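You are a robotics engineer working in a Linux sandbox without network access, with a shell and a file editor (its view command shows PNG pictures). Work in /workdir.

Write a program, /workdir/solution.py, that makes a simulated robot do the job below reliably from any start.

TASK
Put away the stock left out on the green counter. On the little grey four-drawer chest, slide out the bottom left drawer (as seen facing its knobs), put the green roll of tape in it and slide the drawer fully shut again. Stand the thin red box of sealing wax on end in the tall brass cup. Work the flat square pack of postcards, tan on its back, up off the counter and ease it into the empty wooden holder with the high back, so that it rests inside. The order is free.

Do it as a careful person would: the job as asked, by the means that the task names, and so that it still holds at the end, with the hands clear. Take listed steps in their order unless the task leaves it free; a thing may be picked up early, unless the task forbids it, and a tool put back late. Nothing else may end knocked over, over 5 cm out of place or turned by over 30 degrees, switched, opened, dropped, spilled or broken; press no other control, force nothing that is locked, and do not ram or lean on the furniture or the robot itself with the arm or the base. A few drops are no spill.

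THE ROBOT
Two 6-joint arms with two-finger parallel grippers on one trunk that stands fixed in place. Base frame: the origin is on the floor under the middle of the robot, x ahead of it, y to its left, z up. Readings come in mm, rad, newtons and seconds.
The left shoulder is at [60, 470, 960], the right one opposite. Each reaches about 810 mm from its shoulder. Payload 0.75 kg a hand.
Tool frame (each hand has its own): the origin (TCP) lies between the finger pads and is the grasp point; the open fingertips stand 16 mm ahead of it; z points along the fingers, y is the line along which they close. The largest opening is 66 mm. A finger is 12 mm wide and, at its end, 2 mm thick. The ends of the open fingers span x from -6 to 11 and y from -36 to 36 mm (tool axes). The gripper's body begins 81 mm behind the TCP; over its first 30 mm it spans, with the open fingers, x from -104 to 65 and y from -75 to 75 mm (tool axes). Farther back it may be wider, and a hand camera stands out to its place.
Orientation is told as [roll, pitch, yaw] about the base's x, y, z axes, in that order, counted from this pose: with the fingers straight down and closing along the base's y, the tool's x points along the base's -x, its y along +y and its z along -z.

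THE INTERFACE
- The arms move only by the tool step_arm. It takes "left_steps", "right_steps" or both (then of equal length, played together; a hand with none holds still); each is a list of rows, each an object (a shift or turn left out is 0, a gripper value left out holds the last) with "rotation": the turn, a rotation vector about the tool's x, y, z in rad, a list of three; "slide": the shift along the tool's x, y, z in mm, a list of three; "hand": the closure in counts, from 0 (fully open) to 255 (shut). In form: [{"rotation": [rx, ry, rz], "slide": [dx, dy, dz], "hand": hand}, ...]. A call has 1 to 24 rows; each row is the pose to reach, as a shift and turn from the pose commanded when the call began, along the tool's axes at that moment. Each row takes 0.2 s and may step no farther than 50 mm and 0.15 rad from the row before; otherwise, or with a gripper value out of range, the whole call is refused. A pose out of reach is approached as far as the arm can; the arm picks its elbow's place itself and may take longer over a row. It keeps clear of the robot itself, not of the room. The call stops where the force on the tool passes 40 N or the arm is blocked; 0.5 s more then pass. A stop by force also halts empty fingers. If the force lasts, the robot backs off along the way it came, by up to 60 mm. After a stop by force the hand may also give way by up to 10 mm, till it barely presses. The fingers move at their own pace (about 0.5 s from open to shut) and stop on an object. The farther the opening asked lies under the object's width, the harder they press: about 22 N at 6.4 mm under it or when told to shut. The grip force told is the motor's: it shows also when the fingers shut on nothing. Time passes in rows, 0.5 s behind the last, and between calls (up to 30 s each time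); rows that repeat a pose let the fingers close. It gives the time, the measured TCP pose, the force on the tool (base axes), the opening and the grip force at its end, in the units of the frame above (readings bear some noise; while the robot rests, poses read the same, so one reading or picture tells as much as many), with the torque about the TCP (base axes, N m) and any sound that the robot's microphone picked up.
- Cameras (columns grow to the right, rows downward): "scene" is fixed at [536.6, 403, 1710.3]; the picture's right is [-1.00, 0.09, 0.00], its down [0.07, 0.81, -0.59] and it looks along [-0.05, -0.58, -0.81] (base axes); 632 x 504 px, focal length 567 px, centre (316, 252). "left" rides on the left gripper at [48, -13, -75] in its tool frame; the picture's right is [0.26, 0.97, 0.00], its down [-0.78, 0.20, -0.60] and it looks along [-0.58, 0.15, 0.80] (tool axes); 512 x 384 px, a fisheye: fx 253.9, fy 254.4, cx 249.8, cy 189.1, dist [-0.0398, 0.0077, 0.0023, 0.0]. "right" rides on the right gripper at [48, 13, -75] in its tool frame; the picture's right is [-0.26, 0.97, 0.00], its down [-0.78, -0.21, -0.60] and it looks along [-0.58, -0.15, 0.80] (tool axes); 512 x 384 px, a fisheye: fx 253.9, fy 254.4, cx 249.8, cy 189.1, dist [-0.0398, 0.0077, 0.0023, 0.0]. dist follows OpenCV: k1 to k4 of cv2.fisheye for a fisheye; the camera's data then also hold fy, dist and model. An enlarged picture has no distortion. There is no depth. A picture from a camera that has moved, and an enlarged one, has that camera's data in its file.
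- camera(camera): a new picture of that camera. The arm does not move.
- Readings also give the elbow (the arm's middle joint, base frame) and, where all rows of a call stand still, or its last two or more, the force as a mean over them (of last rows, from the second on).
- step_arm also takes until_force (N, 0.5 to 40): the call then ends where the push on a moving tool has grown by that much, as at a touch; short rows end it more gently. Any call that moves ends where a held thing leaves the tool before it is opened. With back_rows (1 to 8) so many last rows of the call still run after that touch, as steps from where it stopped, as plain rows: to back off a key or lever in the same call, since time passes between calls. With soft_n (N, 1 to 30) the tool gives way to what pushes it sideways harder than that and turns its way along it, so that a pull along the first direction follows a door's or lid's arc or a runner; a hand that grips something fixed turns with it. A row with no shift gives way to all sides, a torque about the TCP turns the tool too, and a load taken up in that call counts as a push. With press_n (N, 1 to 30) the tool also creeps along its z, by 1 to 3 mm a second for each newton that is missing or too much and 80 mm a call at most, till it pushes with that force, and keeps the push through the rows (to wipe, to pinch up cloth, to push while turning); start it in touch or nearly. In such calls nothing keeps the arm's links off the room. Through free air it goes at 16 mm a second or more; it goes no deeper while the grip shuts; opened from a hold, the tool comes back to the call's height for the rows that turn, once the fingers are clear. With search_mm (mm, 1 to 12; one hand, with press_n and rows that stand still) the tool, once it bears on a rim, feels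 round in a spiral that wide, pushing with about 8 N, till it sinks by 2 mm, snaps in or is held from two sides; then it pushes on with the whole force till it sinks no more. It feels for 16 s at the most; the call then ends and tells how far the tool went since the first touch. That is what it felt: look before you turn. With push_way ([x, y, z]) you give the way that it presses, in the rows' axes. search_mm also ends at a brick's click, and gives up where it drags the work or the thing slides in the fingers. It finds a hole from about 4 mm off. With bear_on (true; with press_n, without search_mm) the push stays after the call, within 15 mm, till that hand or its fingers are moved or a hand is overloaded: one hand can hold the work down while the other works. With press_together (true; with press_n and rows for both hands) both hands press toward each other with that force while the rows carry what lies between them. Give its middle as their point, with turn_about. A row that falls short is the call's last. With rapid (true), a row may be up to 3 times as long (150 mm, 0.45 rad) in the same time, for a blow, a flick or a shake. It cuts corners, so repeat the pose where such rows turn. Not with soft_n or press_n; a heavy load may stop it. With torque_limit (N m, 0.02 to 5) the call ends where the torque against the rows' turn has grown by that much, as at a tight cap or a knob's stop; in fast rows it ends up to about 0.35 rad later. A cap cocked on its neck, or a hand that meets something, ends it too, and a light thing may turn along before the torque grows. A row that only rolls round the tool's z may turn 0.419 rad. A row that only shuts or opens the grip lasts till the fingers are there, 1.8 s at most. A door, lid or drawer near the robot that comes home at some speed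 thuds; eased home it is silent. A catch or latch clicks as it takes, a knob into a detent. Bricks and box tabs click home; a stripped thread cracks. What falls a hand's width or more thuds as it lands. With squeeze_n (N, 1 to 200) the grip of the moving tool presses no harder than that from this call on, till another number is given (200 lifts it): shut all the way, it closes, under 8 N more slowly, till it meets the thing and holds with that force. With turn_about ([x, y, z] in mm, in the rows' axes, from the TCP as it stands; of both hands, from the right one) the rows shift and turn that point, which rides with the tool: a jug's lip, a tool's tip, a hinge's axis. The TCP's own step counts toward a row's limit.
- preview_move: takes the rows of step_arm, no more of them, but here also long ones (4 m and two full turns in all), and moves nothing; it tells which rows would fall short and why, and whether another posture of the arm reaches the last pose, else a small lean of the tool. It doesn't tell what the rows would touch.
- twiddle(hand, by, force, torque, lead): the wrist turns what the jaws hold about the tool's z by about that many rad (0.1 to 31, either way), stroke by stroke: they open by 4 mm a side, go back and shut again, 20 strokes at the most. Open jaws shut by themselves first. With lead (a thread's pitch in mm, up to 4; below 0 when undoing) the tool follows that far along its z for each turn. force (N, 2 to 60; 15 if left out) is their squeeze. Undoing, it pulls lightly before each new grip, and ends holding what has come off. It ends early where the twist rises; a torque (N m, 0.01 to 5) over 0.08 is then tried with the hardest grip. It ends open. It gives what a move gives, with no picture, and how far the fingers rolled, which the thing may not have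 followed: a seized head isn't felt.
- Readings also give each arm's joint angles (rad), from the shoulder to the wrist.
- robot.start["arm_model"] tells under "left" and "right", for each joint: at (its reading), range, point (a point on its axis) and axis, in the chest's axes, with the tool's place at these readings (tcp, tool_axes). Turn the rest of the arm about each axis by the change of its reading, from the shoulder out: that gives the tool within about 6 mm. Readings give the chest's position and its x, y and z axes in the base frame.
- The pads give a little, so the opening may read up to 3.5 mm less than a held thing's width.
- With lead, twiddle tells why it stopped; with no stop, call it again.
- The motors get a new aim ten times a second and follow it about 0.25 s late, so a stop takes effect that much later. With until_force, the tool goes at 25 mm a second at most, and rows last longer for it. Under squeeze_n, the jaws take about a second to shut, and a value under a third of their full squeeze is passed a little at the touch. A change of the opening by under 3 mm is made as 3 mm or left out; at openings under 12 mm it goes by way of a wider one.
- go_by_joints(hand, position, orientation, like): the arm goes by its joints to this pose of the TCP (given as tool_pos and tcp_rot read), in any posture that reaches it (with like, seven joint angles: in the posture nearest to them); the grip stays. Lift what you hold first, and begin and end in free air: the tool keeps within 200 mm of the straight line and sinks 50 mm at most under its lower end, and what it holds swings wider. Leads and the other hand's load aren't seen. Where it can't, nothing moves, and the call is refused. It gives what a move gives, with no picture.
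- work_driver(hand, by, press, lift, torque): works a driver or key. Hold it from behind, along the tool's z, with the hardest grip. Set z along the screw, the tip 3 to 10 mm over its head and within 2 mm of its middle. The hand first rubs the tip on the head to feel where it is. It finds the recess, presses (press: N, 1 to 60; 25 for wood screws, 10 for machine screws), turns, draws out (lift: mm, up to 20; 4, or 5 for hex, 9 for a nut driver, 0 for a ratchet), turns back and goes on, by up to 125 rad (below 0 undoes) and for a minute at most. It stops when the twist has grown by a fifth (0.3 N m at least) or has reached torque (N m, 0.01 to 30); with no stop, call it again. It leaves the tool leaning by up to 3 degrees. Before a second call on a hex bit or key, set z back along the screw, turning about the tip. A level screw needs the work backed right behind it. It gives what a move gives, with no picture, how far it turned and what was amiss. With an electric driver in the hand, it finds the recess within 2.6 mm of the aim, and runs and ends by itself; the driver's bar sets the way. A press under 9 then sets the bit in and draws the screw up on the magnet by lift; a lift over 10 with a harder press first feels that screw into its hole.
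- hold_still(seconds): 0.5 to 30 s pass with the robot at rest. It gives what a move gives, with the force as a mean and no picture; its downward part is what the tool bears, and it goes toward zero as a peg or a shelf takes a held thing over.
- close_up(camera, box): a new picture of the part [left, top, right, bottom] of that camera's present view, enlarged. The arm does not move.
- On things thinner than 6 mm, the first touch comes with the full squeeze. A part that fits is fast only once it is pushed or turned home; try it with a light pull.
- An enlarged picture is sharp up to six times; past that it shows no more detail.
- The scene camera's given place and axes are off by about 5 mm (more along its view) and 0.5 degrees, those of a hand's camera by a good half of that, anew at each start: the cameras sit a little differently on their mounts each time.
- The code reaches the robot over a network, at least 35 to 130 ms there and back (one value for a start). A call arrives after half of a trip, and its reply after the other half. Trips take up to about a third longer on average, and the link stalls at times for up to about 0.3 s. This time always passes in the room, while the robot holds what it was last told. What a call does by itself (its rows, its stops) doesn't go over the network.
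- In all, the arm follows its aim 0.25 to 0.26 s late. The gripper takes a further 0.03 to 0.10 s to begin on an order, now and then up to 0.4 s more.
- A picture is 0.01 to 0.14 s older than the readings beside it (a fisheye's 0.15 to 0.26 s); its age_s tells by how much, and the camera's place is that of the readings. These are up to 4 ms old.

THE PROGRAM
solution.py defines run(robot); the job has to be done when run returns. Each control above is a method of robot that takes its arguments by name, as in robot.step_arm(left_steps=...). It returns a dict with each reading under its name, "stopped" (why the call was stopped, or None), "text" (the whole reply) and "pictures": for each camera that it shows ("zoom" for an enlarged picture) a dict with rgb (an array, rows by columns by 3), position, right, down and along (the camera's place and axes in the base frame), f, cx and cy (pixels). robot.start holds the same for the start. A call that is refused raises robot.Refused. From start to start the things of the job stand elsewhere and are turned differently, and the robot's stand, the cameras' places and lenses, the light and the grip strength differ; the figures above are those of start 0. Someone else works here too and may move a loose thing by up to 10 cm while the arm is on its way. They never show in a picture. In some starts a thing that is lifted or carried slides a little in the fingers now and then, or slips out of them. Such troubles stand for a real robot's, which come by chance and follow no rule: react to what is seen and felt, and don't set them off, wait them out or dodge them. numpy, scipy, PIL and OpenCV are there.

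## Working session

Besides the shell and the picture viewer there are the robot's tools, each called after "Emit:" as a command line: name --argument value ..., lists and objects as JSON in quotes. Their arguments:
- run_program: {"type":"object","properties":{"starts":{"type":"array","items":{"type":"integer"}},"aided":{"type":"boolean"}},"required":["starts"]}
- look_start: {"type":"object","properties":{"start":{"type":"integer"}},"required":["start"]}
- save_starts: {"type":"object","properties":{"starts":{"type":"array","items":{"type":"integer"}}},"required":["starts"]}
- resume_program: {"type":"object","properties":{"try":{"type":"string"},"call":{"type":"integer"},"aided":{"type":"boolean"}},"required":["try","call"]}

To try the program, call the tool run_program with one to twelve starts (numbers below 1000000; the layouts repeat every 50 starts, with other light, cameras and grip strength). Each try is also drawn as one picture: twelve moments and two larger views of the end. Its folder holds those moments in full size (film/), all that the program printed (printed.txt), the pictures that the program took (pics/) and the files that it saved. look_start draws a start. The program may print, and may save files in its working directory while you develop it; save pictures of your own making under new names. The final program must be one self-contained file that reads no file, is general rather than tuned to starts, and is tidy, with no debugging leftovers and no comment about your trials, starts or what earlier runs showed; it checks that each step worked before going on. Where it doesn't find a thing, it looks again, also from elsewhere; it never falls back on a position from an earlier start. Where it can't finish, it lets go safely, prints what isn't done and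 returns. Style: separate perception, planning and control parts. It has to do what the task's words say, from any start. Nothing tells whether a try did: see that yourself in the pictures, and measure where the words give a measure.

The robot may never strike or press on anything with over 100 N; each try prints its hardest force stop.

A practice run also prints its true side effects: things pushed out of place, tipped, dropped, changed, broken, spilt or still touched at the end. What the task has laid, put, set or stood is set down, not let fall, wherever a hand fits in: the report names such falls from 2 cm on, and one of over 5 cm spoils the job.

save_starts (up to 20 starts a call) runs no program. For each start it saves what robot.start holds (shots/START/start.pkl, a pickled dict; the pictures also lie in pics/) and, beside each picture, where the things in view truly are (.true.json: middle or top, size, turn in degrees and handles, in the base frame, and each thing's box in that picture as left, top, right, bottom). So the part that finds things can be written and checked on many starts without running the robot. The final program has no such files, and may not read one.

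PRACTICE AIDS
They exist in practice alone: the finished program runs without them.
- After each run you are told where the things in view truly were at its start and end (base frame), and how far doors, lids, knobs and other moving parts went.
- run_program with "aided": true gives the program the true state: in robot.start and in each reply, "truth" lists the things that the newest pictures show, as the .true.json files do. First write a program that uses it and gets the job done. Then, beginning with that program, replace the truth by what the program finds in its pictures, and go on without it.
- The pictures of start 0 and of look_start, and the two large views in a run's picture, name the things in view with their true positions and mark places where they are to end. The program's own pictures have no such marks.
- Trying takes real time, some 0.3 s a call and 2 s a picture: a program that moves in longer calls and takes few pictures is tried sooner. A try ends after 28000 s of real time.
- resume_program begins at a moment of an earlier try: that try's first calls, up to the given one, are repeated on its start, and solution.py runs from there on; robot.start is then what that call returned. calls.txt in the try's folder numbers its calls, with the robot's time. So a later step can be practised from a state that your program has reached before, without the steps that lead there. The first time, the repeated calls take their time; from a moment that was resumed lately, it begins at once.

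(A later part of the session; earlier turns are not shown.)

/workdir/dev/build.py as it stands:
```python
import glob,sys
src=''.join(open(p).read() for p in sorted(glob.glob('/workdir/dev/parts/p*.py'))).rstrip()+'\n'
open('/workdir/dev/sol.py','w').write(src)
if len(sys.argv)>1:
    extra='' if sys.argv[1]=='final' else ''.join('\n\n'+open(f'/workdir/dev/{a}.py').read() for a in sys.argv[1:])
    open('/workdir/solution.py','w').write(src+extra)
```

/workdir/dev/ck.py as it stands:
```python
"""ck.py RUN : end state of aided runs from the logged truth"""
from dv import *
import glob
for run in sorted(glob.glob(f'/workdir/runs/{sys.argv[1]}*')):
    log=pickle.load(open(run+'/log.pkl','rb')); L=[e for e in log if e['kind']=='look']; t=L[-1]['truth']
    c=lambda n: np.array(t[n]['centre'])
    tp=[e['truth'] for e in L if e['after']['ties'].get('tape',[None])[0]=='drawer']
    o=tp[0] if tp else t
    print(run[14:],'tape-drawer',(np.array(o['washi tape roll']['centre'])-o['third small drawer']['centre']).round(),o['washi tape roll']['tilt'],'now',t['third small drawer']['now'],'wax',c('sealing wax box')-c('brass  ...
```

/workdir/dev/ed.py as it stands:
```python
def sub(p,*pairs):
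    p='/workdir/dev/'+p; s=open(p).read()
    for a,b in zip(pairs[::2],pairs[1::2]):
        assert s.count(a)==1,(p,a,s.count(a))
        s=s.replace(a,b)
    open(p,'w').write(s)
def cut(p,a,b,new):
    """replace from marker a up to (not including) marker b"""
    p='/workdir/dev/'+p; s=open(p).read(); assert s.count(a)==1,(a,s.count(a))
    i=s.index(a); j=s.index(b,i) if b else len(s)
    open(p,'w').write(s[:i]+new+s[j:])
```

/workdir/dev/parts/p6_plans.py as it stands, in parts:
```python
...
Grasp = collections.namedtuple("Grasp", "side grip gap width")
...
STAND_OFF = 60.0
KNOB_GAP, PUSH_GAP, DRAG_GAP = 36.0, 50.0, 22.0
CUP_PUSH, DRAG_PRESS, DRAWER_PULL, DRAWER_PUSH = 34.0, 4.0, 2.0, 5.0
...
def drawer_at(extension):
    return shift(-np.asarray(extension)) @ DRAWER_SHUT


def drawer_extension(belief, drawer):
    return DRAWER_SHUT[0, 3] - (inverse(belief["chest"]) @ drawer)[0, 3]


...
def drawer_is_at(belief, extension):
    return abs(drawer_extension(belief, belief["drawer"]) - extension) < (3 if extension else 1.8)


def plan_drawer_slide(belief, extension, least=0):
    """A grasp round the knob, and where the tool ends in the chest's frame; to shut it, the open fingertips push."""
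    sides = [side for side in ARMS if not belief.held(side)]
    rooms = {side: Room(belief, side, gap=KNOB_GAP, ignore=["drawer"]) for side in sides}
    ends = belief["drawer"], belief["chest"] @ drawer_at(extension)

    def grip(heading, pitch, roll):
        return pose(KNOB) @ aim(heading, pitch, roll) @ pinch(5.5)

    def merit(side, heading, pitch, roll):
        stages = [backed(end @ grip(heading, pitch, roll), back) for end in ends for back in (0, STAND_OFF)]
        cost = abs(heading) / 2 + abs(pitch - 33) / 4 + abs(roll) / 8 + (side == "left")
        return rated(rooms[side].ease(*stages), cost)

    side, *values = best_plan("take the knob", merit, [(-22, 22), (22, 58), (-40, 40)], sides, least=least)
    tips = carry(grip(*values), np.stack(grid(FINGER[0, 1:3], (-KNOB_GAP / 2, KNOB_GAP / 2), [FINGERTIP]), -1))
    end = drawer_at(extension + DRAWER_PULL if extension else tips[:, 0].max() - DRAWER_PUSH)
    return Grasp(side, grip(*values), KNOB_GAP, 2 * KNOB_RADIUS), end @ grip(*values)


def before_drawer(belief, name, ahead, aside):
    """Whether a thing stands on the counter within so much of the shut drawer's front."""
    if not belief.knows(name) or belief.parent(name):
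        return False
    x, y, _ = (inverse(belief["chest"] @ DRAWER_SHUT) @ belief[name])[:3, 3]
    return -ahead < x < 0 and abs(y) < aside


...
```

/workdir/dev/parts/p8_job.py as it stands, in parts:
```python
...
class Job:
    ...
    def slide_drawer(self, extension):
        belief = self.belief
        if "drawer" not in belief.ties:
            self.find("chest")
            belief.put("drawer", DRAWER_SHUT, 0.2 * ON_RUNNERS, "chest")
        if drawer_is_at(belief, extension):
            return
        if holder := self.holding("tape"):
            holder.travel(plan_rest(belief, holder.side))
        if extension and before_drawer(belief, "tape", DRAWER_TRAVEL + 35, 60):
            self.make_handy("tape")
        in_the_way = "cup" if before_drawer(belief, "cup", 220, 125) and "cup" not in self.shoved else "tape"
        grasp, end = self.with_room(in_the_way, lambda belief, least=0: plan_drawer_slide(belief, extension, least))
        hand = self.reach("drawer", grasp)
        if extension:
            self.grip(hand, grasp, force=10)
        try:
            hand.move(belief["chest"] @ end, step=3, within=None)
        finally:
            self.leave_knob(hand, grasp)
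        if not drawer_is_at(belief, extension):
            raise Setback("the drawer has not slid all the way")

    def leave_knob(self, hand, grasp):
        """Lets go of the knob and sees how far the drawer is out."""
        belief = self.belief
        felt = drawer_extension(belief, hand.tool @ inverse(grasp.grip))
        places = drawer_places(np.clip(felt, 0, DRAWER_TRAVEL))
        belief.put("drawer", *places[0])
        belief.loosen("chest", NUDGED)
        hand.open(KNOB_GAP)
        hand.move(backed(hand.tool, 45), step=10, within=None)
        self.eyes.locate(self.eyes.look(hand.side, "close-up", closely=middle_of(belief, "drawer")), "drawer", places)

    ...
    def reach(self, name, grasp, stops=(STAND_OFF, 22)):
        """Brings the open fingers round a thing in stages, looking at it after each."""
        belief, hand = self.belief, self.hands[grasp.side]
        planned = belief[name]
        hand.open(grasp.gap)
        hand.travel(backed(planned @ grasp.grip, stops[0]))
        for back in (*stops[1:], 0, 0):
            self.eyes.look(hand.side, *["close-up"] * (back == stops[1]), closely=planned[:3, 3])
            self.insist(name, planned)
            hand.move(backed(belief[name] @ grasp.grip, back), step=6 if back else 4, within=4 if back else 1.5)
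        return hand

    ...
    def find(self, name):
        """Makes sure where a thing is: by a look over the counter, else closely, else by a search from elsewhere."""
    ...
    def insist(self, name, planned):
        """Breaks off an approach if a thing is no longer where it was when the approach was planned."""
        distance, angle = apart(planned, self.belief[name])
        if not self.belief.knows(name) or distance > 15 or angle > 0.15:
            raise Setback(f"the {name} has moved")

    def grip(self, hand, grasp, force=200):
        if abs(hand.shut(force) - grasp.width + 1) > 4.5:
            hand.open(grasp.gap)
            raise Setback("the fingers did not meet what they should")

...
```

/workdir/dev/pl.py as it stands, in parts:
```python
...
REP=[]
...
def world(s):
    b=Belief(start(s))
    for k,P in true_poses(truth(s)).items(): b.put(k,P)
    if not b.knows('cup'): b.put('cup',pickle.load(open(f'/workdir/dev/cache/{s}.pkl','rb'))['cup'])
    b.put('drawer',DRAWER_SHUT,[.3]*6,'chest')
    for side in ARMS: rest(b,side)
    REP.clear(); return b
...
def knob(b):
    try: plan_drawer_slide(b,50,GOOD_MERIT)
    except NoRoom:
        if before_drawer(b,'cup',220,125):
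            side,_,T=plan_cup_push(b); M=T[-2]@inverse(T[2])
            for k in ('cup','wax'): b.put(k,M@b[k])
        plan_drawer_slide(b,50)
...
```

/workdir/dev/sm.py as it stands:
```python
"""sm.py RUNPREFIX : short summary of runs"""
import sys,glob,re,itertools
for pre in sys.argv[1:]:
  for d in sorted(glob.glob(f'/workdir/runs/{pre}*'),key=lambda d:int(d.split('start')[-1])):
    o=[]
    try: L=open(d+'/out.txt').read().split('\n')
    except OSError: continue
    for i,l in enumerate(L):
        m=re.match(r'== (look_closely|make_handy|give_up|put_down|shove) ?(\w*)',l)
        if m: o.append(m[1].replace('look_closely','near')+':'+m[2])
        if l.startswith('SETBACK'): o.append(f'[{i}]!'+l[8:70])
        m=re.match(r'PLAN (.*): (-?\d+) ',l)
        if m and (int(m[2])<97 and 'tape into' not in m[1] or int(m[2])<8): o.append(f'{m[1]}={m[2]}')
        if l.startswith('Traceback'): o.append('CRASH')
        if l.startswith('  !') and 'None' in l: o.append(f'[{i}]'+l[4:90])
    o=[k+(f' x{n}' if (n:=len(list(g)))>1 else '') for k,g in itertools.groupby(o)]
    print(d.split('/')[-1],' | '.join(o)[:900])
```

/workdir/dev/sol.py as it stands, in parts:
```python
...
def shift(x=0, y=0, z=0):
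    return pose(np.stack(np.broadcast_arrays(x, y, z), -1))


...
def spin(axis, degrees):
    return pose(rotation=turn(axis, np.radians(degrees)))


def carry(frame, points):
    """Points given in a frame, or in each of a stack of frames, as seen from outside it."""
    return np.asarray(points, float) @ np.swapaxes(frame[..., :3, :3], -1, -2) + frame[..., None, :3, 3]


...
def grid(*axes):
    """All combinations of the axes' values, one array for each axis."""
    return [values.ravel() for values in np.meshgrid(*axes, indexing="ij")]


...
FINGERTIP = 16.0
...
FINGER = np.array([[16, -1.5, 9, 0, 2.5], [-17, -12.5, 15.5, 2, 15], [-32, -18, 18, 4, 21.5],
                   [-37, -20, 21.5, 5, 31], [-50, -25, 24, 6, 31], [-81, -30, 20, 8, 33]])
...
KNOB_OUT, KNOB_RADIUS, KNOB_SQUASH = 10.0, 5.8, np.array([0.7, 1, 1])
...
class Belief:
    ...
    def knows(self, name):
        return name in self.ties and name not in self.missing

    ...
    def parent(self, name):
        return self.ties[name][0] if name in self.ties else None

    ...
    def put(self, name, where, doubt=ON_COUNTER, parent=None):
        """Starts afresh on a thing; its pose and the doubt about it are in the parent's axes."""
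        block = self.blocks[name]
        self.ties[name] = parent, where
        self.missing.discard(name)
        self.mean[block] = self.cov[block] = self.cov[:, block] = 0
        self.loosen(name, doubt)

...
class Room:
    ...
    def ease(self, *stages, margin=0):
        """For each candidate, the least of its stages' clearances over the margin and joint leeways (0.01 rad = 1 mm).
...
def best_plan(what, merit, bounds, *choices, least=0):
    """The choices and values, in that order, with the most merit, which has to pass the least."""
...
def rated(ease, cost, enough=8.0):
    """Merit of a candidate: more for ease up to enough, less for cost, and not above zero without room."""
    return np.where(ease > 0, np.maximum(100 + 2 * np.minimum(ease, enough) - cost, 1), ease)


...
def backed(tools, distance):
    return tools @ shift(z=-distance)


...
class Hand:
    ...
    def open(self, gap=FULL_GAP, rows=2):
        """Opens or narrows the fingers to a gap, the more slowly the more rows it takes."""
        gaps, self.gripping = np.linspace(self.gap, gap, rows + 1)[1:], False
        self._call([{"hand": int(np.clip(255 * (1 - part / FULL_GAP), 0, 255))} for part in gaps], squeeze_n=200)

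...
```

```bash
cd /workdir/dev; cat > /tmp/e.py <<'E'
from ed import *
cut('parts/p6_plans.py','''    def merit(side, heading, pitch, roll):
        stages = [backed(end @ grip''','''def before_drawer''','''    def gap_and_lead(*turns):
        """A gap that keeps the fingertips off the drawer's face if it can, and how far past that they come."""
        middle = carry(grip(*turns), np.stack(grid(FINGER[0, 1:3], [0], [FINGERTIP]), -1))[..., 0].max(-1)
        slant = np.maximum(np.abs(grip(*turns)[..., 0, 1]) / 2, 1e-3)
        gap = np.clip(-(1 + middle) / slant, *KNOB_GAPS)
        return gap, middle + gap * slant

    def merit(side, heading, pitch, roll):
        stages = [backed(end @ grip(heading, pitch, roll), back) for end in ends for back in (0, STAND_OFF)]
        cost = abs(heading) / 2 + abs(pitch - 33) / 4 + abs(roll) / 8 + (side == "left")
        return rated(rooms[side].ease(*stages), cost + 4 * np.maximum(gap_and_lead(heading, pitch, roll)[1] + 1, 0))

    side, *values = best_plan("take the knob", merit, [(-35, 35), (20, 58), (-50, 50)], sides, least=least)
    gap, lead = gap_and_lead(*values)
    end = drawer_at(extension + DRAWER_PULL if extension else lead - DRAWER_PUSH)
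    return Grasp(side, grip(*values), gap, 2 * KNOB_RADIUS), end @ grip(*values)


''')
sub('parts/p6_plans.py','KNOB_GAP, PUSH_GAP, DRAG_GAP = 36.0, 50.0, 22.0','KNOB_GAPS, PUSH_GAP, DRAG_GAP = (23.0, 36.0), 50.0, 22.0',
'gap=KNOB_GAP, ignore','gap=max(KNOB_GAPS), ignore')
sub('parts/p8_job.py','hand.open(KNOB_GAP)','hand.open(grasp.gap)',
'''        if "drawer" not in belief.ties:
            self.find("chest")
''','''        if "drawer" not in belief.ties or not belief.knows("chest"):
            self.find("chest")
        if "drawer" not in belief.ties:
''',
'''        if not self.belief.knows(name) or distance > 15 or angle > 0.15:''',
'''        if self.belief.missing & {name, self.belief.parent(name)} or distance > 15 or angle > 0.15:''')
E
./py /tmp/e.py; sed -n '/^def plan_drawer_slide/,/^def before_drawer/p' parts/p6_plans.py; python3 build.py; cat >> pl.py <<'E'
E
cat > /tmp/k.py <<'E'
from pl import *
for s in map(int,sys.argv[1:]):
    if s==46: continue
    try:
        b=world(s); b.put('wax',b['cup']@shift(z=58)@spin(0,90)); knob(b); g,e=plan_drawer_slide(b,50); REP.pop(); REP.append(f'gap {g.gap:.0f}')
        t=carry(g.grip,np.stack(grid(FINGER[0,1:3],(-g.gap/2,g.gap/2),[FINGERTIP]),-1))[:,0].max(); REP.append(f'lead {t:.1f}')
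    except Setback: pass
    if 'take:116' not in REP[0] and 'take:115' not in REP[0]: print(s,*REP,flush=True)
E
(./py /tmp/k.py $(seq 0 24) > /tmp/p1.txt & ./py /tmp/k.py $(seq 25 49) > /tmp/p2.txt; wait); cat /tmp/p1.txt /tmp/p2.txt
```

```text
def plan_drawer_slide(belief, extension, least=0):
    """A grasp round the knob, and where the tool ends in the chest's frame; to shut it, the open fingertips push."""
    sides = [side for side in ARMS if not belief.held(side)]
    rooms = {side: Room(belief, side, gap=max(KNOB_GAPS), ignore=["drawer"]) for side in sides}
    ends = belief["drawer"], belief["chest"] @ drawer_at(extension)

    def grip(heading, pitch, roll):
        return pose(KNOB) @ aim(heading, pitch, roll) @ pinch(5.5)

    def gap_and_lead(*turns):
        """A gap that keeps the fingertips off the drawer's face if it can, and how far past that they come."""
        middle = carry(grip(*turns), np.stack(grid(FINGER[0, 1:3], [0], [FINGERTIP]), -1))[..., 0].max(-1)
        slant = np.maximum(np.abs(grip(*turns)[..., 0, 1]) / 2, 1e-3)
        gap = np.clip(-(1 + middle) / slant, *KNOB_GAPS)
        return gap, middle + gap * slant

    def merit(side, heading, pitch, roll):
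        stages = [backed(end @ grip(heading, pitch, roll), back) for end in ends for back in (0, STAND_OFF)]
        cost = abs(heading) / 2 + abs(pitch - 33) / 4 + abs(roll) / 8 + (side == "left")
        return rated(rooms[side].ease(*stages), cost + 4 * np.maximum(gap_and_lead(heading, pitch, roll)[1] + 1, 0))

    side, *values = best_plan("take the knob", merit, [(-35, 35), (20, 58), (-50, 50)], sides, least=least)
    gap, lead = gap_and_lead(*values)
    end = drawer_at(extension + DRAWER_PULL if extension else lead - DRAWER_PUSH)
    return Grasp(side, grip(*values), gap, 2 * KNOB_RADIUS), end @ grip(*values)


def before_drawer(belief, name, ahead, aside):
16 FAIL(take the knob) push:116 [right,72,45] take:100 [right,20,33,47] gap 23 lead -1.0
18 take:107 [right,10,33,33] gap 23 lead -1.0
42 take:112 [right,0,41,-13] gap 23 lead -1.0
```

```bash
cd /workdir/dev; python3 build.py harness bump main; python3 -c "import ast;ast.parse(open('/workdir/solution.py').read())"
```

```text
(no output)
```

Emit:
run_program --starts '[366,416,368,392]' --aided true

```text
start 366: the program ran to its end; ended at 546 s after 265 calls; force stops 0; side effects: none; picture: runs/031_start366/film.png
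truly, at the start (base frame, mm): third small drawer middle [547.0, 18.0, 888.0], slid to 0.0 (shut 0.0, open 50.0); washi tape roll middle [320.0, 73.0, 867.0], turned 142.0 degrees; third small drawer tray top [547.0, 18.0, 868.0], turned -90.0 degrees; sealing wax box middle [308.0, 262.0, 883.0], turned -24.0 degrees; postcard pack middle [262.0, -159.0, 863.0], turned -90.0 degrees; postcard box top [414.0, -225.0, 865.0], turned 23.0 degrees; brass cup middle [431.0, 69.0, 910.0], turned -43.0 degrees; postcard box middle [414.0, -225.0, 901.0], turned 23.0 degrees; second small drawer middle [547.0, -58.0, 953.0], slid to 0.0 (shut 0.0, open 50.0); first small drawer middle [547.0, 18.0, 953.0], slid to 0.0 (shut 0.0, open 50.0); small drawer chest middle [550.0, -20.0, 927.0], turned -90.0 degrees; fourth small drawer middle [547.0, -58.0, 888.0], slid to 0.0 (shut 0.0, open 50.0); cash key middle [451.0, 397.0, 965.0], slid to -0.0 (shut 0.0, open 3.0); spray bottle trigger middle [643.0, -200.0, 1085.0], turned to -0.0 degrees (shut 0.0, open 20.0); add key middle [493.0, 397.0, 965.0], slid to -0.0 (shut 0.0, open 3.0); three key middle [451.0, 442.0, 965.0], slid to -0.0 (shut 0.0, open 3.0)
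truly, at the end (base frame, mm): third small drawer middle [551.0, 19.0, 888.0], slid to -0.0 (shut 0.0, open 50.0); sealing wax box middle [440.0, 104.0, 918.0], turned 28.0 degrees; brass cup top [440.0, 104.0, 864.0], turned -43.0 degrees; postcard pack middle [401.0, -194.0, 915.0], turned -157.0 degrees; postcard box top [414.0, -225.0, 865.0], turned 23.0 degrees; cash key middle [451.0, 397.0, 965.0], slid to -0.0 (shut 0.0, open 3.0); postcard box middle [414.0, -225.0, 901.0], turned 23.0 degrees; three key middle [451.0, 442.0, 965.0], slid to -0.0 (shut 0.0, open 3.0); two dollar coin middle [372.0, 422.0, 876.0], turned -90.0 degrees; add key middle [493.0, 397.0, 965.0], slid to -0.0 (shut 0.0, open 3.0); two key middle [451.0, 481.0, 965.0], slid to -0.0 (shut 0.0, open 3.0); zero key middle [409.0, 520.0, 965.0], slid to -0.0 (shut 0.0, open 3.0); six key middle [493.0, 442.0, 965.0], slid to -0.0 (shut 0.0, open 3.0); brass cup middle [440.0, 104.0, 910.0], turned -43.0 degrees; clear key middle [535.0, 397.0, 965.0], slid to -0.0 (shut 0.0, open 3.0); one key middle [451.0, 520.0, 965.0], slid to -0.0 (shut 0.0, open 3.0)
truly, parts that move: third small drawer slides from 0 (shut) to 50 (open) mm: 0 at the start, 0 to 50 on the way, -0 at the end; second small drawer slides from 0 (shut) to 50 (open) mm: 0 at the start, 0 to 0 on the way, 0 at the end; first small drawer slides from 0 (shut) to 50 (open) mm: 0 at the start, 0 to 0.1 on the way, 0 at the end; fourth small drawer slides from 0 (shut) to 50 (open) mm: 0 at the start, 0 to 0.1 on the way, 0.1 at the end; cash key slides from 0 (shut) to 3 (open) mm: -0 at the start, -0 to -0 on the way, -0 at the end; spray bottle trigger turns from 0 (shut) to 20 (open) degrees: -0 at the start, -0 to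 -0 on the way, -0 at the end; add key slides from 0 (shut) to 3 (open) mm: -0 at the start, -0 to -0 on the way, -0 at the end; three key slides from 0 (shut) to 3 (open) mm: -0 at the start, -0 to -0 on the way, -0 at the end
Setback: the drawer has been pushed in.

start 416: the program ran to its end; ended at 726 s after 362 calls; force stops 0; side effects: none; picture: runs/031_start416/film.png
truly, at the start (base frame, mm): third small drawer middle [547.0, 18.0, 888.0], slid to 0.0 (shut 0.0, open 50.0); washi tape roll middle [320.0, 73.0, 867.0], turned 142.0 degrees; sealing wax box middle [308.0, 262.0, 883.0], turned -25.0 degrees; postcard pack middle [262.0, -159.0, 863.0], turned -90.0 degrees; postcard box top [414.0, -225.0, 865.0], turned 23.0 degrees; brass cup middle [431.0, 69.0, 910.0], turned -43.0 degrees; postcard box middle [414.0, -225.0, 901.0], turned 23.0 degrees; first small drawer middle [547.0, 18.0, 953.0], slid to 0.0 (shut 0.0, open 50.0); second small drawer middle [547.0, -58.0, 953.0], slid to 0.0 (shut 0.0, open 50.0); small drawer chest middle [550.0, -20.0, 927.0], turned -90.0 degrees; cash key middle [451.0, 397.0, 965.0], slid to -0.0 (shut 0.0, open 3.0); fourth small drawer middle [547.0, -58.0, 888.0], slid to 0.0 (shut 0.0, open 50.0); spray bottle trigger middle [643.0, -200.0, 1085.0], turned to -0.0 degrees (shut 0.0, open 20.0); add key middle [493.0, 397.0, 965.0], slid to -0.0 (shut 0.0, open 3.0); three key middle [451.0, 442.0, 965.0], slid to -0.0 (shut 0.0, open 3.0); six key middle [493.0, 442.0, 965.0], slid to -0.0 (shut 0.0, open 3.0)
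truly, at the end (base frame, mm): third small drawer middle [558.0, 18.0, 888.0], slid to -0.0 (shut 0.0, open 50.0); sealing wax box middle [439.0, 102.0, 918.0], turned 19.0 degrees; brass cup top [442.0, 101.0, 864.0], turned -44.0 degrees; postcard pack middle [401.0, -193.0, 916.0], turned -157.0 degrees; postcard box top [414.0, -225.0, 865.0], turned 23.0 degrees; cash key middle [451.0, 397.0, 965.0], slid to -0.0 (shut 0.0, open 3.0); postcard box middle [414.0, -225.0, 901.0], turned 23.0 degrees; three key middle [451.0, 442.0, 965.0], slid to -0.0 (shut 0.0, open 3.0); two dollar coin middle [372.0, 422.0, 876.0], turned -90.0 degrees; two key middle [451.0, 481.0, 965.0], slid to -0.0 (shut 0.0, open 3.0); zero key middle [409.0, 520.0, 965.0], slid to -0.0 (shut 0.0, open 3.0); six key middle [493.0, 442.0, 965.0], slid to -0.0 (shut 0.0, open 3.0); one key middle [451.0, 520.0, 965.0], slid to -0.0 (shut 0.0, open 3.0); brass cup middle [442.0, 101.0, 910.0], turned -44.0 degrees; five key middle [493.0, 481.0, 965.0], slid to -0.0 (shut 0.0, open 3.0); desk lamp middle [501.0, -460.0, 1088.0], turned -90.0 degrees
truly, parts that move: third small drawer slides from 0 (shut) to 50 (open) mm: 0 at the start, 0 to 50 on the way, -0 at the end; first small drawer slides from 0 (shut) to 50 (open) mm: 0 at the start, 0 to 0 on the way, 0 at the end; second small drawer slides from 0 (shut) to 50 (open) mm: 0 at the start, 0 to 0.1 on the way, 0.1 at the end; cash key slides from 0 (shut) to 3 (open) mm: -0 at the start, -0 to -0 on the way, -0 at the end; fourth small drawer slides from 0 (shut) to 50 (open) mm: 0 at the start, 0 to 0 on the way, 0 at the end; spray bottle trigger turns from 0 (shut) to 20 (open) degrees: -0 at the start, -0 to -0 on the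 way, -0 at the end; add key slides from 0 (shut) to 3 (open) mm: -0 at the start, -0 to -0 on the way, -0 at the end; three key slides from 0 (shut) to 3 (open) mm: -0 at the start, -0 to -0 on the way, -0 at the end
Setback: the tape has moved.
Setback: the drawer has been pushed in.
Setback: the drawer has not slid all the way.
Setback: the drawer has not slid all the way.

start 368: the program ran to its end; ended at 447 s after 234 calls; force stops 0; side effects: none; picture: runs/031_start368/film.png
truly, at the start (base frame, mm): third small drawer middle [647.0, -32.0, 888.0], slid to 0.0 (shut 0.0, open 50.0); washi tape roll middle [396.0, 96.0, 867.0], turned -140.0 degrees; third small drawer tray top [647.0, -32.0, 868.0], turned -90.0 degrees; sealing wax box middle [563.0, 240.0, 883.0], turned -104.0 degrees; postcard pack middle [362.0, -209.0, 863.0], turned -90.0 degrees; postcard box top [513.0, -289.0, 865.0], turned 117.0 degrees; brass cup middle [513.0, 78.0, 910.0], turned 166.0 degrees; postcard box middle [513.0, -289.0, 901.0], turned 117.0 degrees; cash key middle [551.0, 347.0, 965.0], slid to -0.0 (shut 0.0, open 3.0); second small drawer middle [647.0, -108.0, 953.0], slid to 0.0 (shut 0.0, open 50.0); first small drawer middle [647.0, -32.0, 953.0], slid to 0.0 (shut 0.0, open 50.0); three key middle [551.0, 392.0, 965.0], slid to -0.0 (shut 0.0, open 3.0); add key middle [593.0, 347.0, 965.0], slid to -0.0 (shut 0.0, open 3.0); small drawer chest middle [650.0, -70.0, 927.0], turned -90.0 degrees
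truly, at the end (base frame, mm): third small drawer middle [651.0, -32.0, 888.0], slid to 0.0 (shut 0.0, open 50.0); third small drawer tray top [652.0, -32.0, 868.0], turned -92.0 degrees; sealing wax box middle [512.0, 76.0, 918.0], turned 31.0 degrees; brass cup top [513.0, 78.0, 864.0], turned 166.0 degrees; postcard pack middle [483.0, -307.0, 916.0], turned 117.0 degrees; postcard box top [513.0, -289.0, 865.0], turned 117.0 degrees; postcard box middle [513.0, -289.0, 901.0], turned 117.0 degrees; cash key middle [551.0, 347.0, 965.0], slid to -0.0 (shut 0.0, open 3.0); zero key middle [509.0, 470.0, 965.0], slid to -0.0 (shut 0.0, open 3.0); three key middle [551.0, 392.0, 965.0], slid to -0.0 (shut 0.0, open 3.0); two key middle [551.0, 431.0, 965.0], slid to -0.0 (shut 0.0, open 3.0); add key middle [593.0, 347.0, 965.0], slid to -0.0 (shut 0.0, open 3.0); one key middle [551.0, 470.0, 965.0], slid to -0.0 (shut 0.0, open 3.0); six key middle [593.0, 392.0, 965.0], slid to -0.0 (shut 0.0, open 3.0); five key middle [593.0, 431.0, 965.0], slid to -0.0 (shut 0.0, open 3.0); cash drawer middle [533.0, 469.0, 889.0], slid to 0.0 (shut 0.0, open 170.0)
truly, parts that move: third small drawer slides from 0 (shut) to 50 (open) mm: 0 at the start, 0 to 50 on the way, 0 at the end; cash key slides from 0 (shut) to 3 (open) mm: -0 at the start, -0 to -0 on the way, -0 at the end; second small drawer slides from 0 (shut) to 50 (open) mm: 0 at the start, 0 to 0 on the way, 0 at the end; first small drawer slides from 0 (shut) to 50 (open) mm: 0 at the start, 0 to 0 on the way, 0 at the end; three key slides from 0 (shut) to 3 (open) mm: -0 at the start, -0 to -0 on the way, -0 at the end; add key slides from 0 (shut) to 3 (open) mm: -0 at the start, -0 to -0 on the way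, -0 at the end; zero key slides from 0 (shut) to 3 (open) mm: -0 at the start, -0 to -0 on the way, -0 at the end; two key slides from 0 (shut) to 3 (open) mm: -0 at the start, -0 to -0 on the way, -0 at the end

start 392: the program ran to its end; ended at 704 s after 363 calls; force stops 0; side effects: none; picture: runs/031_start392/film.png
truly, at the start (base frame, mm): third small drawer middle [547.0, 18.0, 888.0], slid to 0.0 (shut 0.0, open 50.0); washi tape roll middle [316.0, 141.0, 867.0], turned 12.0 degrees; third small drawer tray top [547.0, 18.0, 868.0], turned -90.0 degrees; sealing wax box middle [293.0, 283.0, 883.0], turned -27.0 degrees; postcard pack middle [262.0, -159.0, 863.0], turned -90.0 degrees; postcard box top [418.0, -122.0, 865.0], turned -13.0 degrees; postcard box middle [418.0, -122.0, 901.0], turned -13.0 degrees; second small drawer middle [547.0, -58.0, 953.0], slid to 0.0 (shut 0.0, open 50.0); first small drawer middle [547.0, 18.0, 953.0], slid to 0.0 (shut 0.0, open 50.0); small drawer chest middle [550.0, -20.0, 927.0], turned -90.0 degrees; fourth small drawer middle [547.0, -58.0, 888.0], slid to 0.0 (shut 0.0, open 50.0); cash key middle [451.0, 397.0, 965.0], slid to -0.0 (shut 0.0, open 3.0); brass cup middle [555.0, 203.0, 910.0], turned -177.0 degrees; spray bottle trigger middle [643.0, -200.0, 1085.0], turned to -0.0 degrees (shut 0.0, open 20.0); add key middle [493.0, 397.0, 965.0], slid to -0.0 (shut 0.0, open 3.0); three key middle [451.0, 442.0, 965.0], slid to -0.0 (shut 0.0, open 3.0)
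truly, at the end (base frame, mm): third small drawer middle [548.0, 17.0, 888.0], slid to -0.0 (shut 0.0, open 50.0); sealing wax box middle [557.0, 201.0, 918.0], turned 44.0 degrees; postcard pack middle [426.0, -89.0, 916.0], turned 167.0 degrees; postcard box top [418.0, -122.0, 865.0], turned -13.0 degrees; cash key middle [451.0, 397.0, 965.0], slid to -0.0 (shut 0.0, open 3.0); three key middle [451.0, 442.0, 965.0], slid to -0.0 (shut 0.0, open 3.0); two dollar coin middle [372.0, 422.0, 876.0], turned -90.0 degrees; add key middle [493.0, 397.0, 965.0], slid to -0.0 (shut 0.0, open 3.0); two key middle [451.0, 481.0, 965.0], slid to -0.0 (shut 0.0, open 3.0); zero key middle [409.0, 520.0, 965.0], slid to -0.0 (shut 0.0, open 3.0); six key middle [493.0, 442.0, 965.0], slid to -0.0 (shut 0.0, open 3.0); clear key middle [535.0, 397.0, 965.0], slid to -0.0 (shut 0.0, open 3.0); postcard box middle [418.0, -122.0, 901.0], turned -13.0 degrees; one key middle [451.0, 520.0, 965.0], slid to -0.0 (shut 0.0, open 3.0); five key middle [493.0, 481.0, 965.0], slid to -0.0 (shut 0.0, open 3.0); nine key middle [535.0, 442.0, 965.0], slid to -0.0 (shut 0.0, open 3.0)
truly, parts that move: third small drawer slides from 0 (shut) to 50 (open) mm: 0 at the start, 0 to 50 on the way, -0 at the end; second small drawer slides from 0 (shut) to 50 (open) mm: 0 at the start, 0 to 0.1 on the way, 0.1 at the end; first small drawer slides from 0 (shut) to 50 (open) mm: 0 at the start, 0 to 0 on the way, 0 at the end; fourth small drawer slides from 0 (shut) to 50 (open) mm: 0 at the start, 0 to 0 on the way, 0 at the end; cash key slides from 0 (shut) to 3 (open) mm: -0 at the start, -0 to -0 on the way, -0 at the end; spray bottle trigger turns from 0 (shut) to 20 (open) degrees: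 -0 at the start, -0 to -0 on the way, -0 at the end; add key slides from 0 (shut) to 3 (open) mm: -0 at the start, -0 to -0 on the way, -0 at the end; three key slides from 0 (shut) to 3 (open) mm: -0 at the start, -0 to -0 on the way, -0 at the end
Setback: the drawer has been pushed in.
Setback: the drawer has not slid all the way.
```

```bash
cd /workdir/dev; ./py ck.py 031; python3 sm.py 031; for r in 416 392; do echo; echo $r; cut -c1-150 ../runs/031_start$r/out.txt | sed -n '/BUMP/,/stow_pack/p' | grep -A14 "take the knob" | grep -v "take_in.*{}  " | grep -v "rows 1 to"; grep -B8 "SETBACK the drawer has not" ../runs/031_start$r/out.txt | cut -c1-150; done | head -150
```

```text
031_start366 tape-drawer [15. -9.  4.] 71 now -0.0 wax [0. 0. 8.] 90 pack 34.0 915.0 21
031_start368 tape-drawer [ 15. -10.   3.] 90 now 0.0 wax [-1. -2.  8.] 90 pack 35.0 916.0 19
031_start392 tape-drawer [ -7.  -8. -12.] 180 now -0.0 wax [ 2. -2.  8.] 90 pack 34.0 916.0 20
031_start416 tape-drawer [ 4. -9.  2.] 90 now -0.0 wax [-3.  1.  8.] 90 pack 35.0 916.0 20
031_start366 [70]!there is no room to take the knob | make_handy:cup | shove:cup | [171]!the drawer has been pushed in
031_start368 [15]!there is no room to stand the wax in the cup | make_handy:wax | put_down:left | put the wax down=91 | [163]!there is no room to take the knob | make_handy:cup | [165]!there is no room to push the cup aside | [166]!there is no room to take the knob
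031_start392 [166]!the drawer has been pushed in | [192]!the drawer has not slid all the way | put_down:right | put the tape down=61 | [234]!there is no room to take the tape | make_handy:tape | put_down:right | put the tape down=93
031_start416 [73]!there is no room to take the knob | make_handy:cup | shove:cup | [113]!the tape has moved | [195]!the drawer has been pushed in | put_down:right | put the tape down=71 | [318]!the drawer has not slid all the way | [343]!the drawer has not slid all the way

416
PLAN take the knob: 103 ['left', 17, 27, 17] 0.7s
== reach drawer left (call 150)
  l 153 rows 25 to [404.   -0.3 929.1] err [-1.4 -2.5 -0.2] F [-4. 15.  3.] gap 22.8 
  l 156 rows 7 to [437.1   9.9 912.7] err [ 0.  -1.5 -1.1] F [ 0. -3.  5.] gap 22.8 
  l 158 rows 6 to [455.   16.  903.4] err [-1.2 -1.1 -0.3] F [-8. 16.  4.] gap 22.8 
== shut 10 (call 161)
   gap 11.1
  l 163 rows 9 to [480.3  16.2 903.6] err [-0.8  0.3  0.3] F [-12.  20.   3.] gap 11.1 touch
== leave_knob left left (call 163)
  l 165 rows 5 to [441.3   3.6 924.5] err [-3.1 -1.7 -3. ] F [ 12. -26.  -6.] gap 23.2 touch
--
PLAN take the knob: 104 ['right', 17, 27, 16] 0.9s
== reach drawer right (call 190)
  r 192 rows 19 to [430.8   1.7 929.7] err [-1.4 -0.8 -1.3] F [ -7. -12.   3.] gap 23.0 
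  r 195 rows 7 to [462.8   9.4 913.1] err [-1.7 -0.8 -1.3] F [ -9. -13.   2.] gap 23.0 
  r 197 rows 6 to [480.6  16.3 903.1] err [ 0.5  0.2 -0.3] F [ -8. -13.   4.] gap 23.0 
== shut 10 (call 199)
   gap 11.1
  r 201 rows 10 to [452.2  15.9 903.3] err [ 1.7 -0.8 -1.2] F [10. 17. -6.] gap 11.1 touch
== leave_knob right right (call 201)
  r 203 rows 5 to [413.9   3.6 923.4] err [0.4 1.  0.5] F [ 7. 14. -6.] gap 23.0 touch
--
PLAN take the knob: 101 ['right', 19, 33, 46] 1.3s
== reach drawer right (call 260)
  r 262 rows 18 to [407.7  -2.7 935.3] err [ 1.1 -1.1 -1.3] F [ -5. -13.   2.] gap 23.0 
  r 265 rows 7 to [437.8   6.8 914.5] err [ 0.1  0.6 -0.7] F [ -8. -13.   3.] gap 23.0 
  r 267 rows 6 to [454.6  13.8 902.6] err [-0.6  0.5 -0.8] F [ -8. -13.   3.] gap 23.0 
  r 271 rows 19 to [510.   15.3 903.4] err [-4.9  1.7 -5.2] F [-12. -14.   4.] gap 23.0 touch
== leave_knob right right (call 271)
  r 273 rows 5 to [470.1   4.7 923.8] err [1.  1.2 1.2] F [10. 16. -6.] gap 23.0 touch
look 91 call 275 locate ['right', 'scene'] 0.7s ('drawer', 8, 0.27, '[-33.2  37.9  -0.2   1. ]')  ch[9,4,1] ho[8,2,0] pa[8,3,0] wa[7,4,0] cu[8,3,0] ta
--
PLAN take the knob: 99 ['right', 22, 32, 44] 1.0s
== reach drawer right (call 278)
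  r 280 rows 19 to [461.8  -3.9 933.7] err [-1.8 -0.  -4.8] F [ -7. -12.   4.] gap 36.0 
  r 283 rows 7 to [492.5   7.7 913.4] err [ 0.1 -0.8 -2.5] F [ -9. -12.   3.] gap 36.0 
  r 285 rows 5 to [508.4  15.4 903.3] err [-1.9 -0.5 -2.2] F [-11. -14.   4.] gap 36.0 
  r 291 rows 2 to [512.6  15.1 903.2] err [-1.5  0.7  0.1] F [-12. -12.   3.] gap 36.0 touch
== leave_knob right right (call 291)
  r 293 rows 5 to [475.9   1.8 927.7] err [ 0.8  0.1 -0.7] F [10. 14. -6.] gap 36.0 touch
--
PLAN take the knob: 98 ['right', 23, 31, 47] 1.0s
== reach drawer right (call 298)
  r 300 rows 20 to [464.7  -2.2 932.1] err [ 0.5 -0.7  0.5] F [ -8. -13.   4.] gap 36.0 
  r 303 rows 7 to [495.2   9.4 913.5] err [ 1.2 -2.2  0.4] F [-10. -13.   3.] gap 36.0 
  r 305 rows 6 to [512.4  17.3 902.9] err [-2.2  0.8 -0.2] F [-11. -14.   3.] gap 36.0 
look 99 call 310 take_in ['right'] 0.3s {'cup': -0.0}  ch[7,3,1] ho[8,2,0] pa[8,3,0] wa[7,4,0] cu[8,3,0] ta[7,3,0]
  r 312 rows 2 to [517.5  17.5 902.7] err [-0.1 -0.2 -1.7] F [-11. -11.   4.] gap 36.0 touch
== leave_knob right right (call 312)
look 89 call 268 take_in ['right'] 0.1s {}  ch[8,4,1] ho[8,2,0] pa[8,3,0] wa[7,4,0] cu[8,3,0] ta[8,3,0]
  r 269 rows 1 to [454.8  14.4 903.4] err [0.8 1.8 2.3] F [-4. -9. -3.] gap 23.0 
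  r 270 rows 1 to [454.8  14.5 903.4] err [-0.  -0.3  0. ] F [ 1.  3. -2.] gap 23.0 
  r 271 rows 19 to [510.   15.3 903.4] err [-4.9  1.7 -5.2] F [-12. -14.   4.] gap 23.0 touch
== leave_knob right right (call 271)
  r 273 rows 5 to [470.1   4.7 923.8] err [1.  1.2 1.2] F [10. 16. -6.] gap 23.0 touch
look 90 call 275 take_in ['right', 'scene'] 0.5s {}  ch[9,4,1] ho[8,2,0] pa[8,3,0] wa[7,4,0] cu[8,3,0] ta[7,3,0]
look 91 call 275 locate ['right', 'scene'] 0.7s ('drawer', 8, 0.27, '[-33.2  37.9  -0.2   1. ]')  ch[9,4,1] ho[8,2,0] pa[8,3,0] wa[7,4,0] cu[8,3,0] ta
SETBACK the drawer has not slid all the way
--
look 94 call 288 take_in ['right'] 0.2s {}  ch[8,3,1] ho[8,2,0] pa[8,3,0] wa[7,4,0] cu[8,3,0] ta[10,3,0]
  r 289 rows 1 to [509.   14.9 902.9] err [-0.5  2.3 -1.3] F [-10. -15.   2.] gap 36.0 
  r 290 rows 1 to [509.1  15.1 902.8] err [0.1 0.6 0.9] F [ 3.  4. -2.] gap 36.0 
  r 291 rows 2 to [512.6  15.1 903.2] err [-1.5  0.7  0.1] F [-12. -12.   3.] gap 36.0 touch
== leave_knob right right (call 291)
  r 293 rows 5 to [475.9   1.8 927.7] err [ 0.8  0.1 -0.7] F [10. 14. -6.] gap 36.0 touch
look 95 call 295 take_in ['right', 'scene'] 0.5s {}  ch[8,3,1] ho[8,2,0] pa[8,3,0] wa[7,4,0] cu[8,3,0] ta[7,2,0]
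look 96 call 295 locate ['right', 'scene'] 0.6s ('drawer', 8, 0.31, '[-33.4  38.1  -0.3   1. ]')  ch[8,3,1] ho[8,2,0] pa[8,3,0] wa[7,4,0] cu[8,3,0] ta
SETBACK the drawer has not slid all the way

392
PLAN take the knob: 111 ['left', 0, 41, -13] 0.6s
== reach drawer left (call 128)
  l 130 rows 19 to [402.9  16.1 943.3] err [ 0.5 -2.1 -0.6] F [-6. 16.  1.] gap 22.9 
  l 133 rows 7 to [431.8  17.8 918.9] err [-1.3 -4.  -1.5] F [-7. 14.  2.] gap 22.9 
  l 136 rows 6 to [448.8  16.9 903.7] err [ 0.  -1.5  0.5] F [-9. 15.  3.] gap 22.9 
== shut 10 (call 141)
   gap 11.2
--
PLAN take the knob: 111 ['left', 0, 42, -12] 0.6s
== reach drawer left (call 154)
  l 156 rows 20 to [432.   15.6 944.8] err [ 0.3 -1.5 -0.3] F [-8. 16.  1.] gap 22.9 
  l 159 rows 7 to [459.5  17.5 919. ] err [ 0.4  0.3 -2.1] F [-9. 14.  2.] gap 22.9 
  l 161 rows 6 to [475.8  17.7 904.1] err [ 0.4 -0.3  1.5] F [-11.  15.   1.] gap 22.9 
== shut 10 (call 165)
   gap 11.2
  l 167 rows 11 to [445.3  16.4 905.2] err [ 3.3 -0.1  0.1] F [  8. -12.  -5.] gap 11.2 touch
== leave_knob left left (call 167)
--
PLAN take the knob: 112 ['right', 0, 42, -12] 0.9s
== reach drawer right (call 189)
  r 191 rows 21 to [406.9  16.6 943.6] err [ 0.4 -0.1  0.4] F [ -5. -14.   1.] gap 22.9 
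  r 194 rows 7 to [434.7  15.2 918.8] err [ 1.4 -1.1  0.9] F [ -8. -15.   1.] gap 22.9 
  r 196 rows 6 to [450.5  15.9 904.2] err [-0.8 -0.4 -0.3] F [ -9. -16.   2.] gap 22.9 
== shut 10 (call 198)
   gap 11.2
  r 200 rows 3 to [444.1  16.2 903.8] err [ 1.9 -1.2  0.8] F [11. 18. -6.] gap 11.2 touch
== leave_knob right right (call 200)
  r 202 rows 5 to [411.7  13.6 932.6] err [-0.5 -0.2 -0.1] F [ 8. 18. -4.] gap 23.1 touch
--
PLAN take the knob: 112 ['right', 0, 42, -12] 0.9s
== reach drawer right (call 293)
  r 295 rows 21 to [402.3  13.6 945.2] err [-3.5 -0.5 -0.5] F [ -6. -16.  -0.] gap 22.9 
  r 298 rows 7 to [430.2  12.9 919.4] err [ 0.1 -0.9 -0.2] F [ -9. -17.   1.] gap 22.9 
  r 300 rows 6 to [445.5  13.7 904.7] err [0.7 1.1 2.6] F [-10. -17.   1.] gap 22.9 
  r 304 rows 2 to [445.9  14.4 905.6] err [-0.6  0.8 -1.2] F [10. 19. -2.] gap 22.9 
  r 308 rows 19 to [501.2  15.6 905.3] err [-2.2  0.3  0.3] F [-15. -21.   0.] gap 22.9 touch
  l 165 rows 1 to [476.8  17.  905.6] err [-0.3  0.9 -0.1] F [-3.  5. -1.] gap 22.9 
== shut 10 (call 165)
   gap 11.2
  l 167 rows 11 to [445.3  16.4 905.2] err [ 3.3 -0.1  0.1] F [  8. -12.  -5.] gap 11.2 touch
== leave_knob left left (call 167)
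  l 169 rows 5 to [412.7  14.3 935.2] err [-0.7 -0.1 -3.8] F [  9. -18.  -4.] gap 22.9 touch
look 52 call 171 take_in ['left', 'scene'] 0.4s {}  ch[0,-2,1] ho[0,-1,0] pa[0,-1,0] wa[1,0,0] cu[1,0,0] ta[-2,-1,6]
look 53 call 171 locate ['left', 'scene'] 0.2s ('drawer', 8, 0.35, '[-82.   38.1   0.    1. ]')  ch[0,-2,1] ho[0,-1,0] pa[0,-1,0] wa[1,0,0] cu[1,0,0] 
SETBACK the drawer has not slid all the way
```

```bash
cd /workdir/dev; cat > /tmp/e.py <<'E'
from ed import *
sub('parts/p6_plans.py','''    return abs(drawer_extension(belief, belief["drawer"]) - extension) < (3 if extension else 1.8)
''','''    out = drawer_extension(belief, belief["drawer"])
    return out > extension - 3 if extension else out < 1.8
''')
E
./py /tmp/e.py; cp -r parts parts_032; python3 build.py harness drop main
```

```text
(no output)
```

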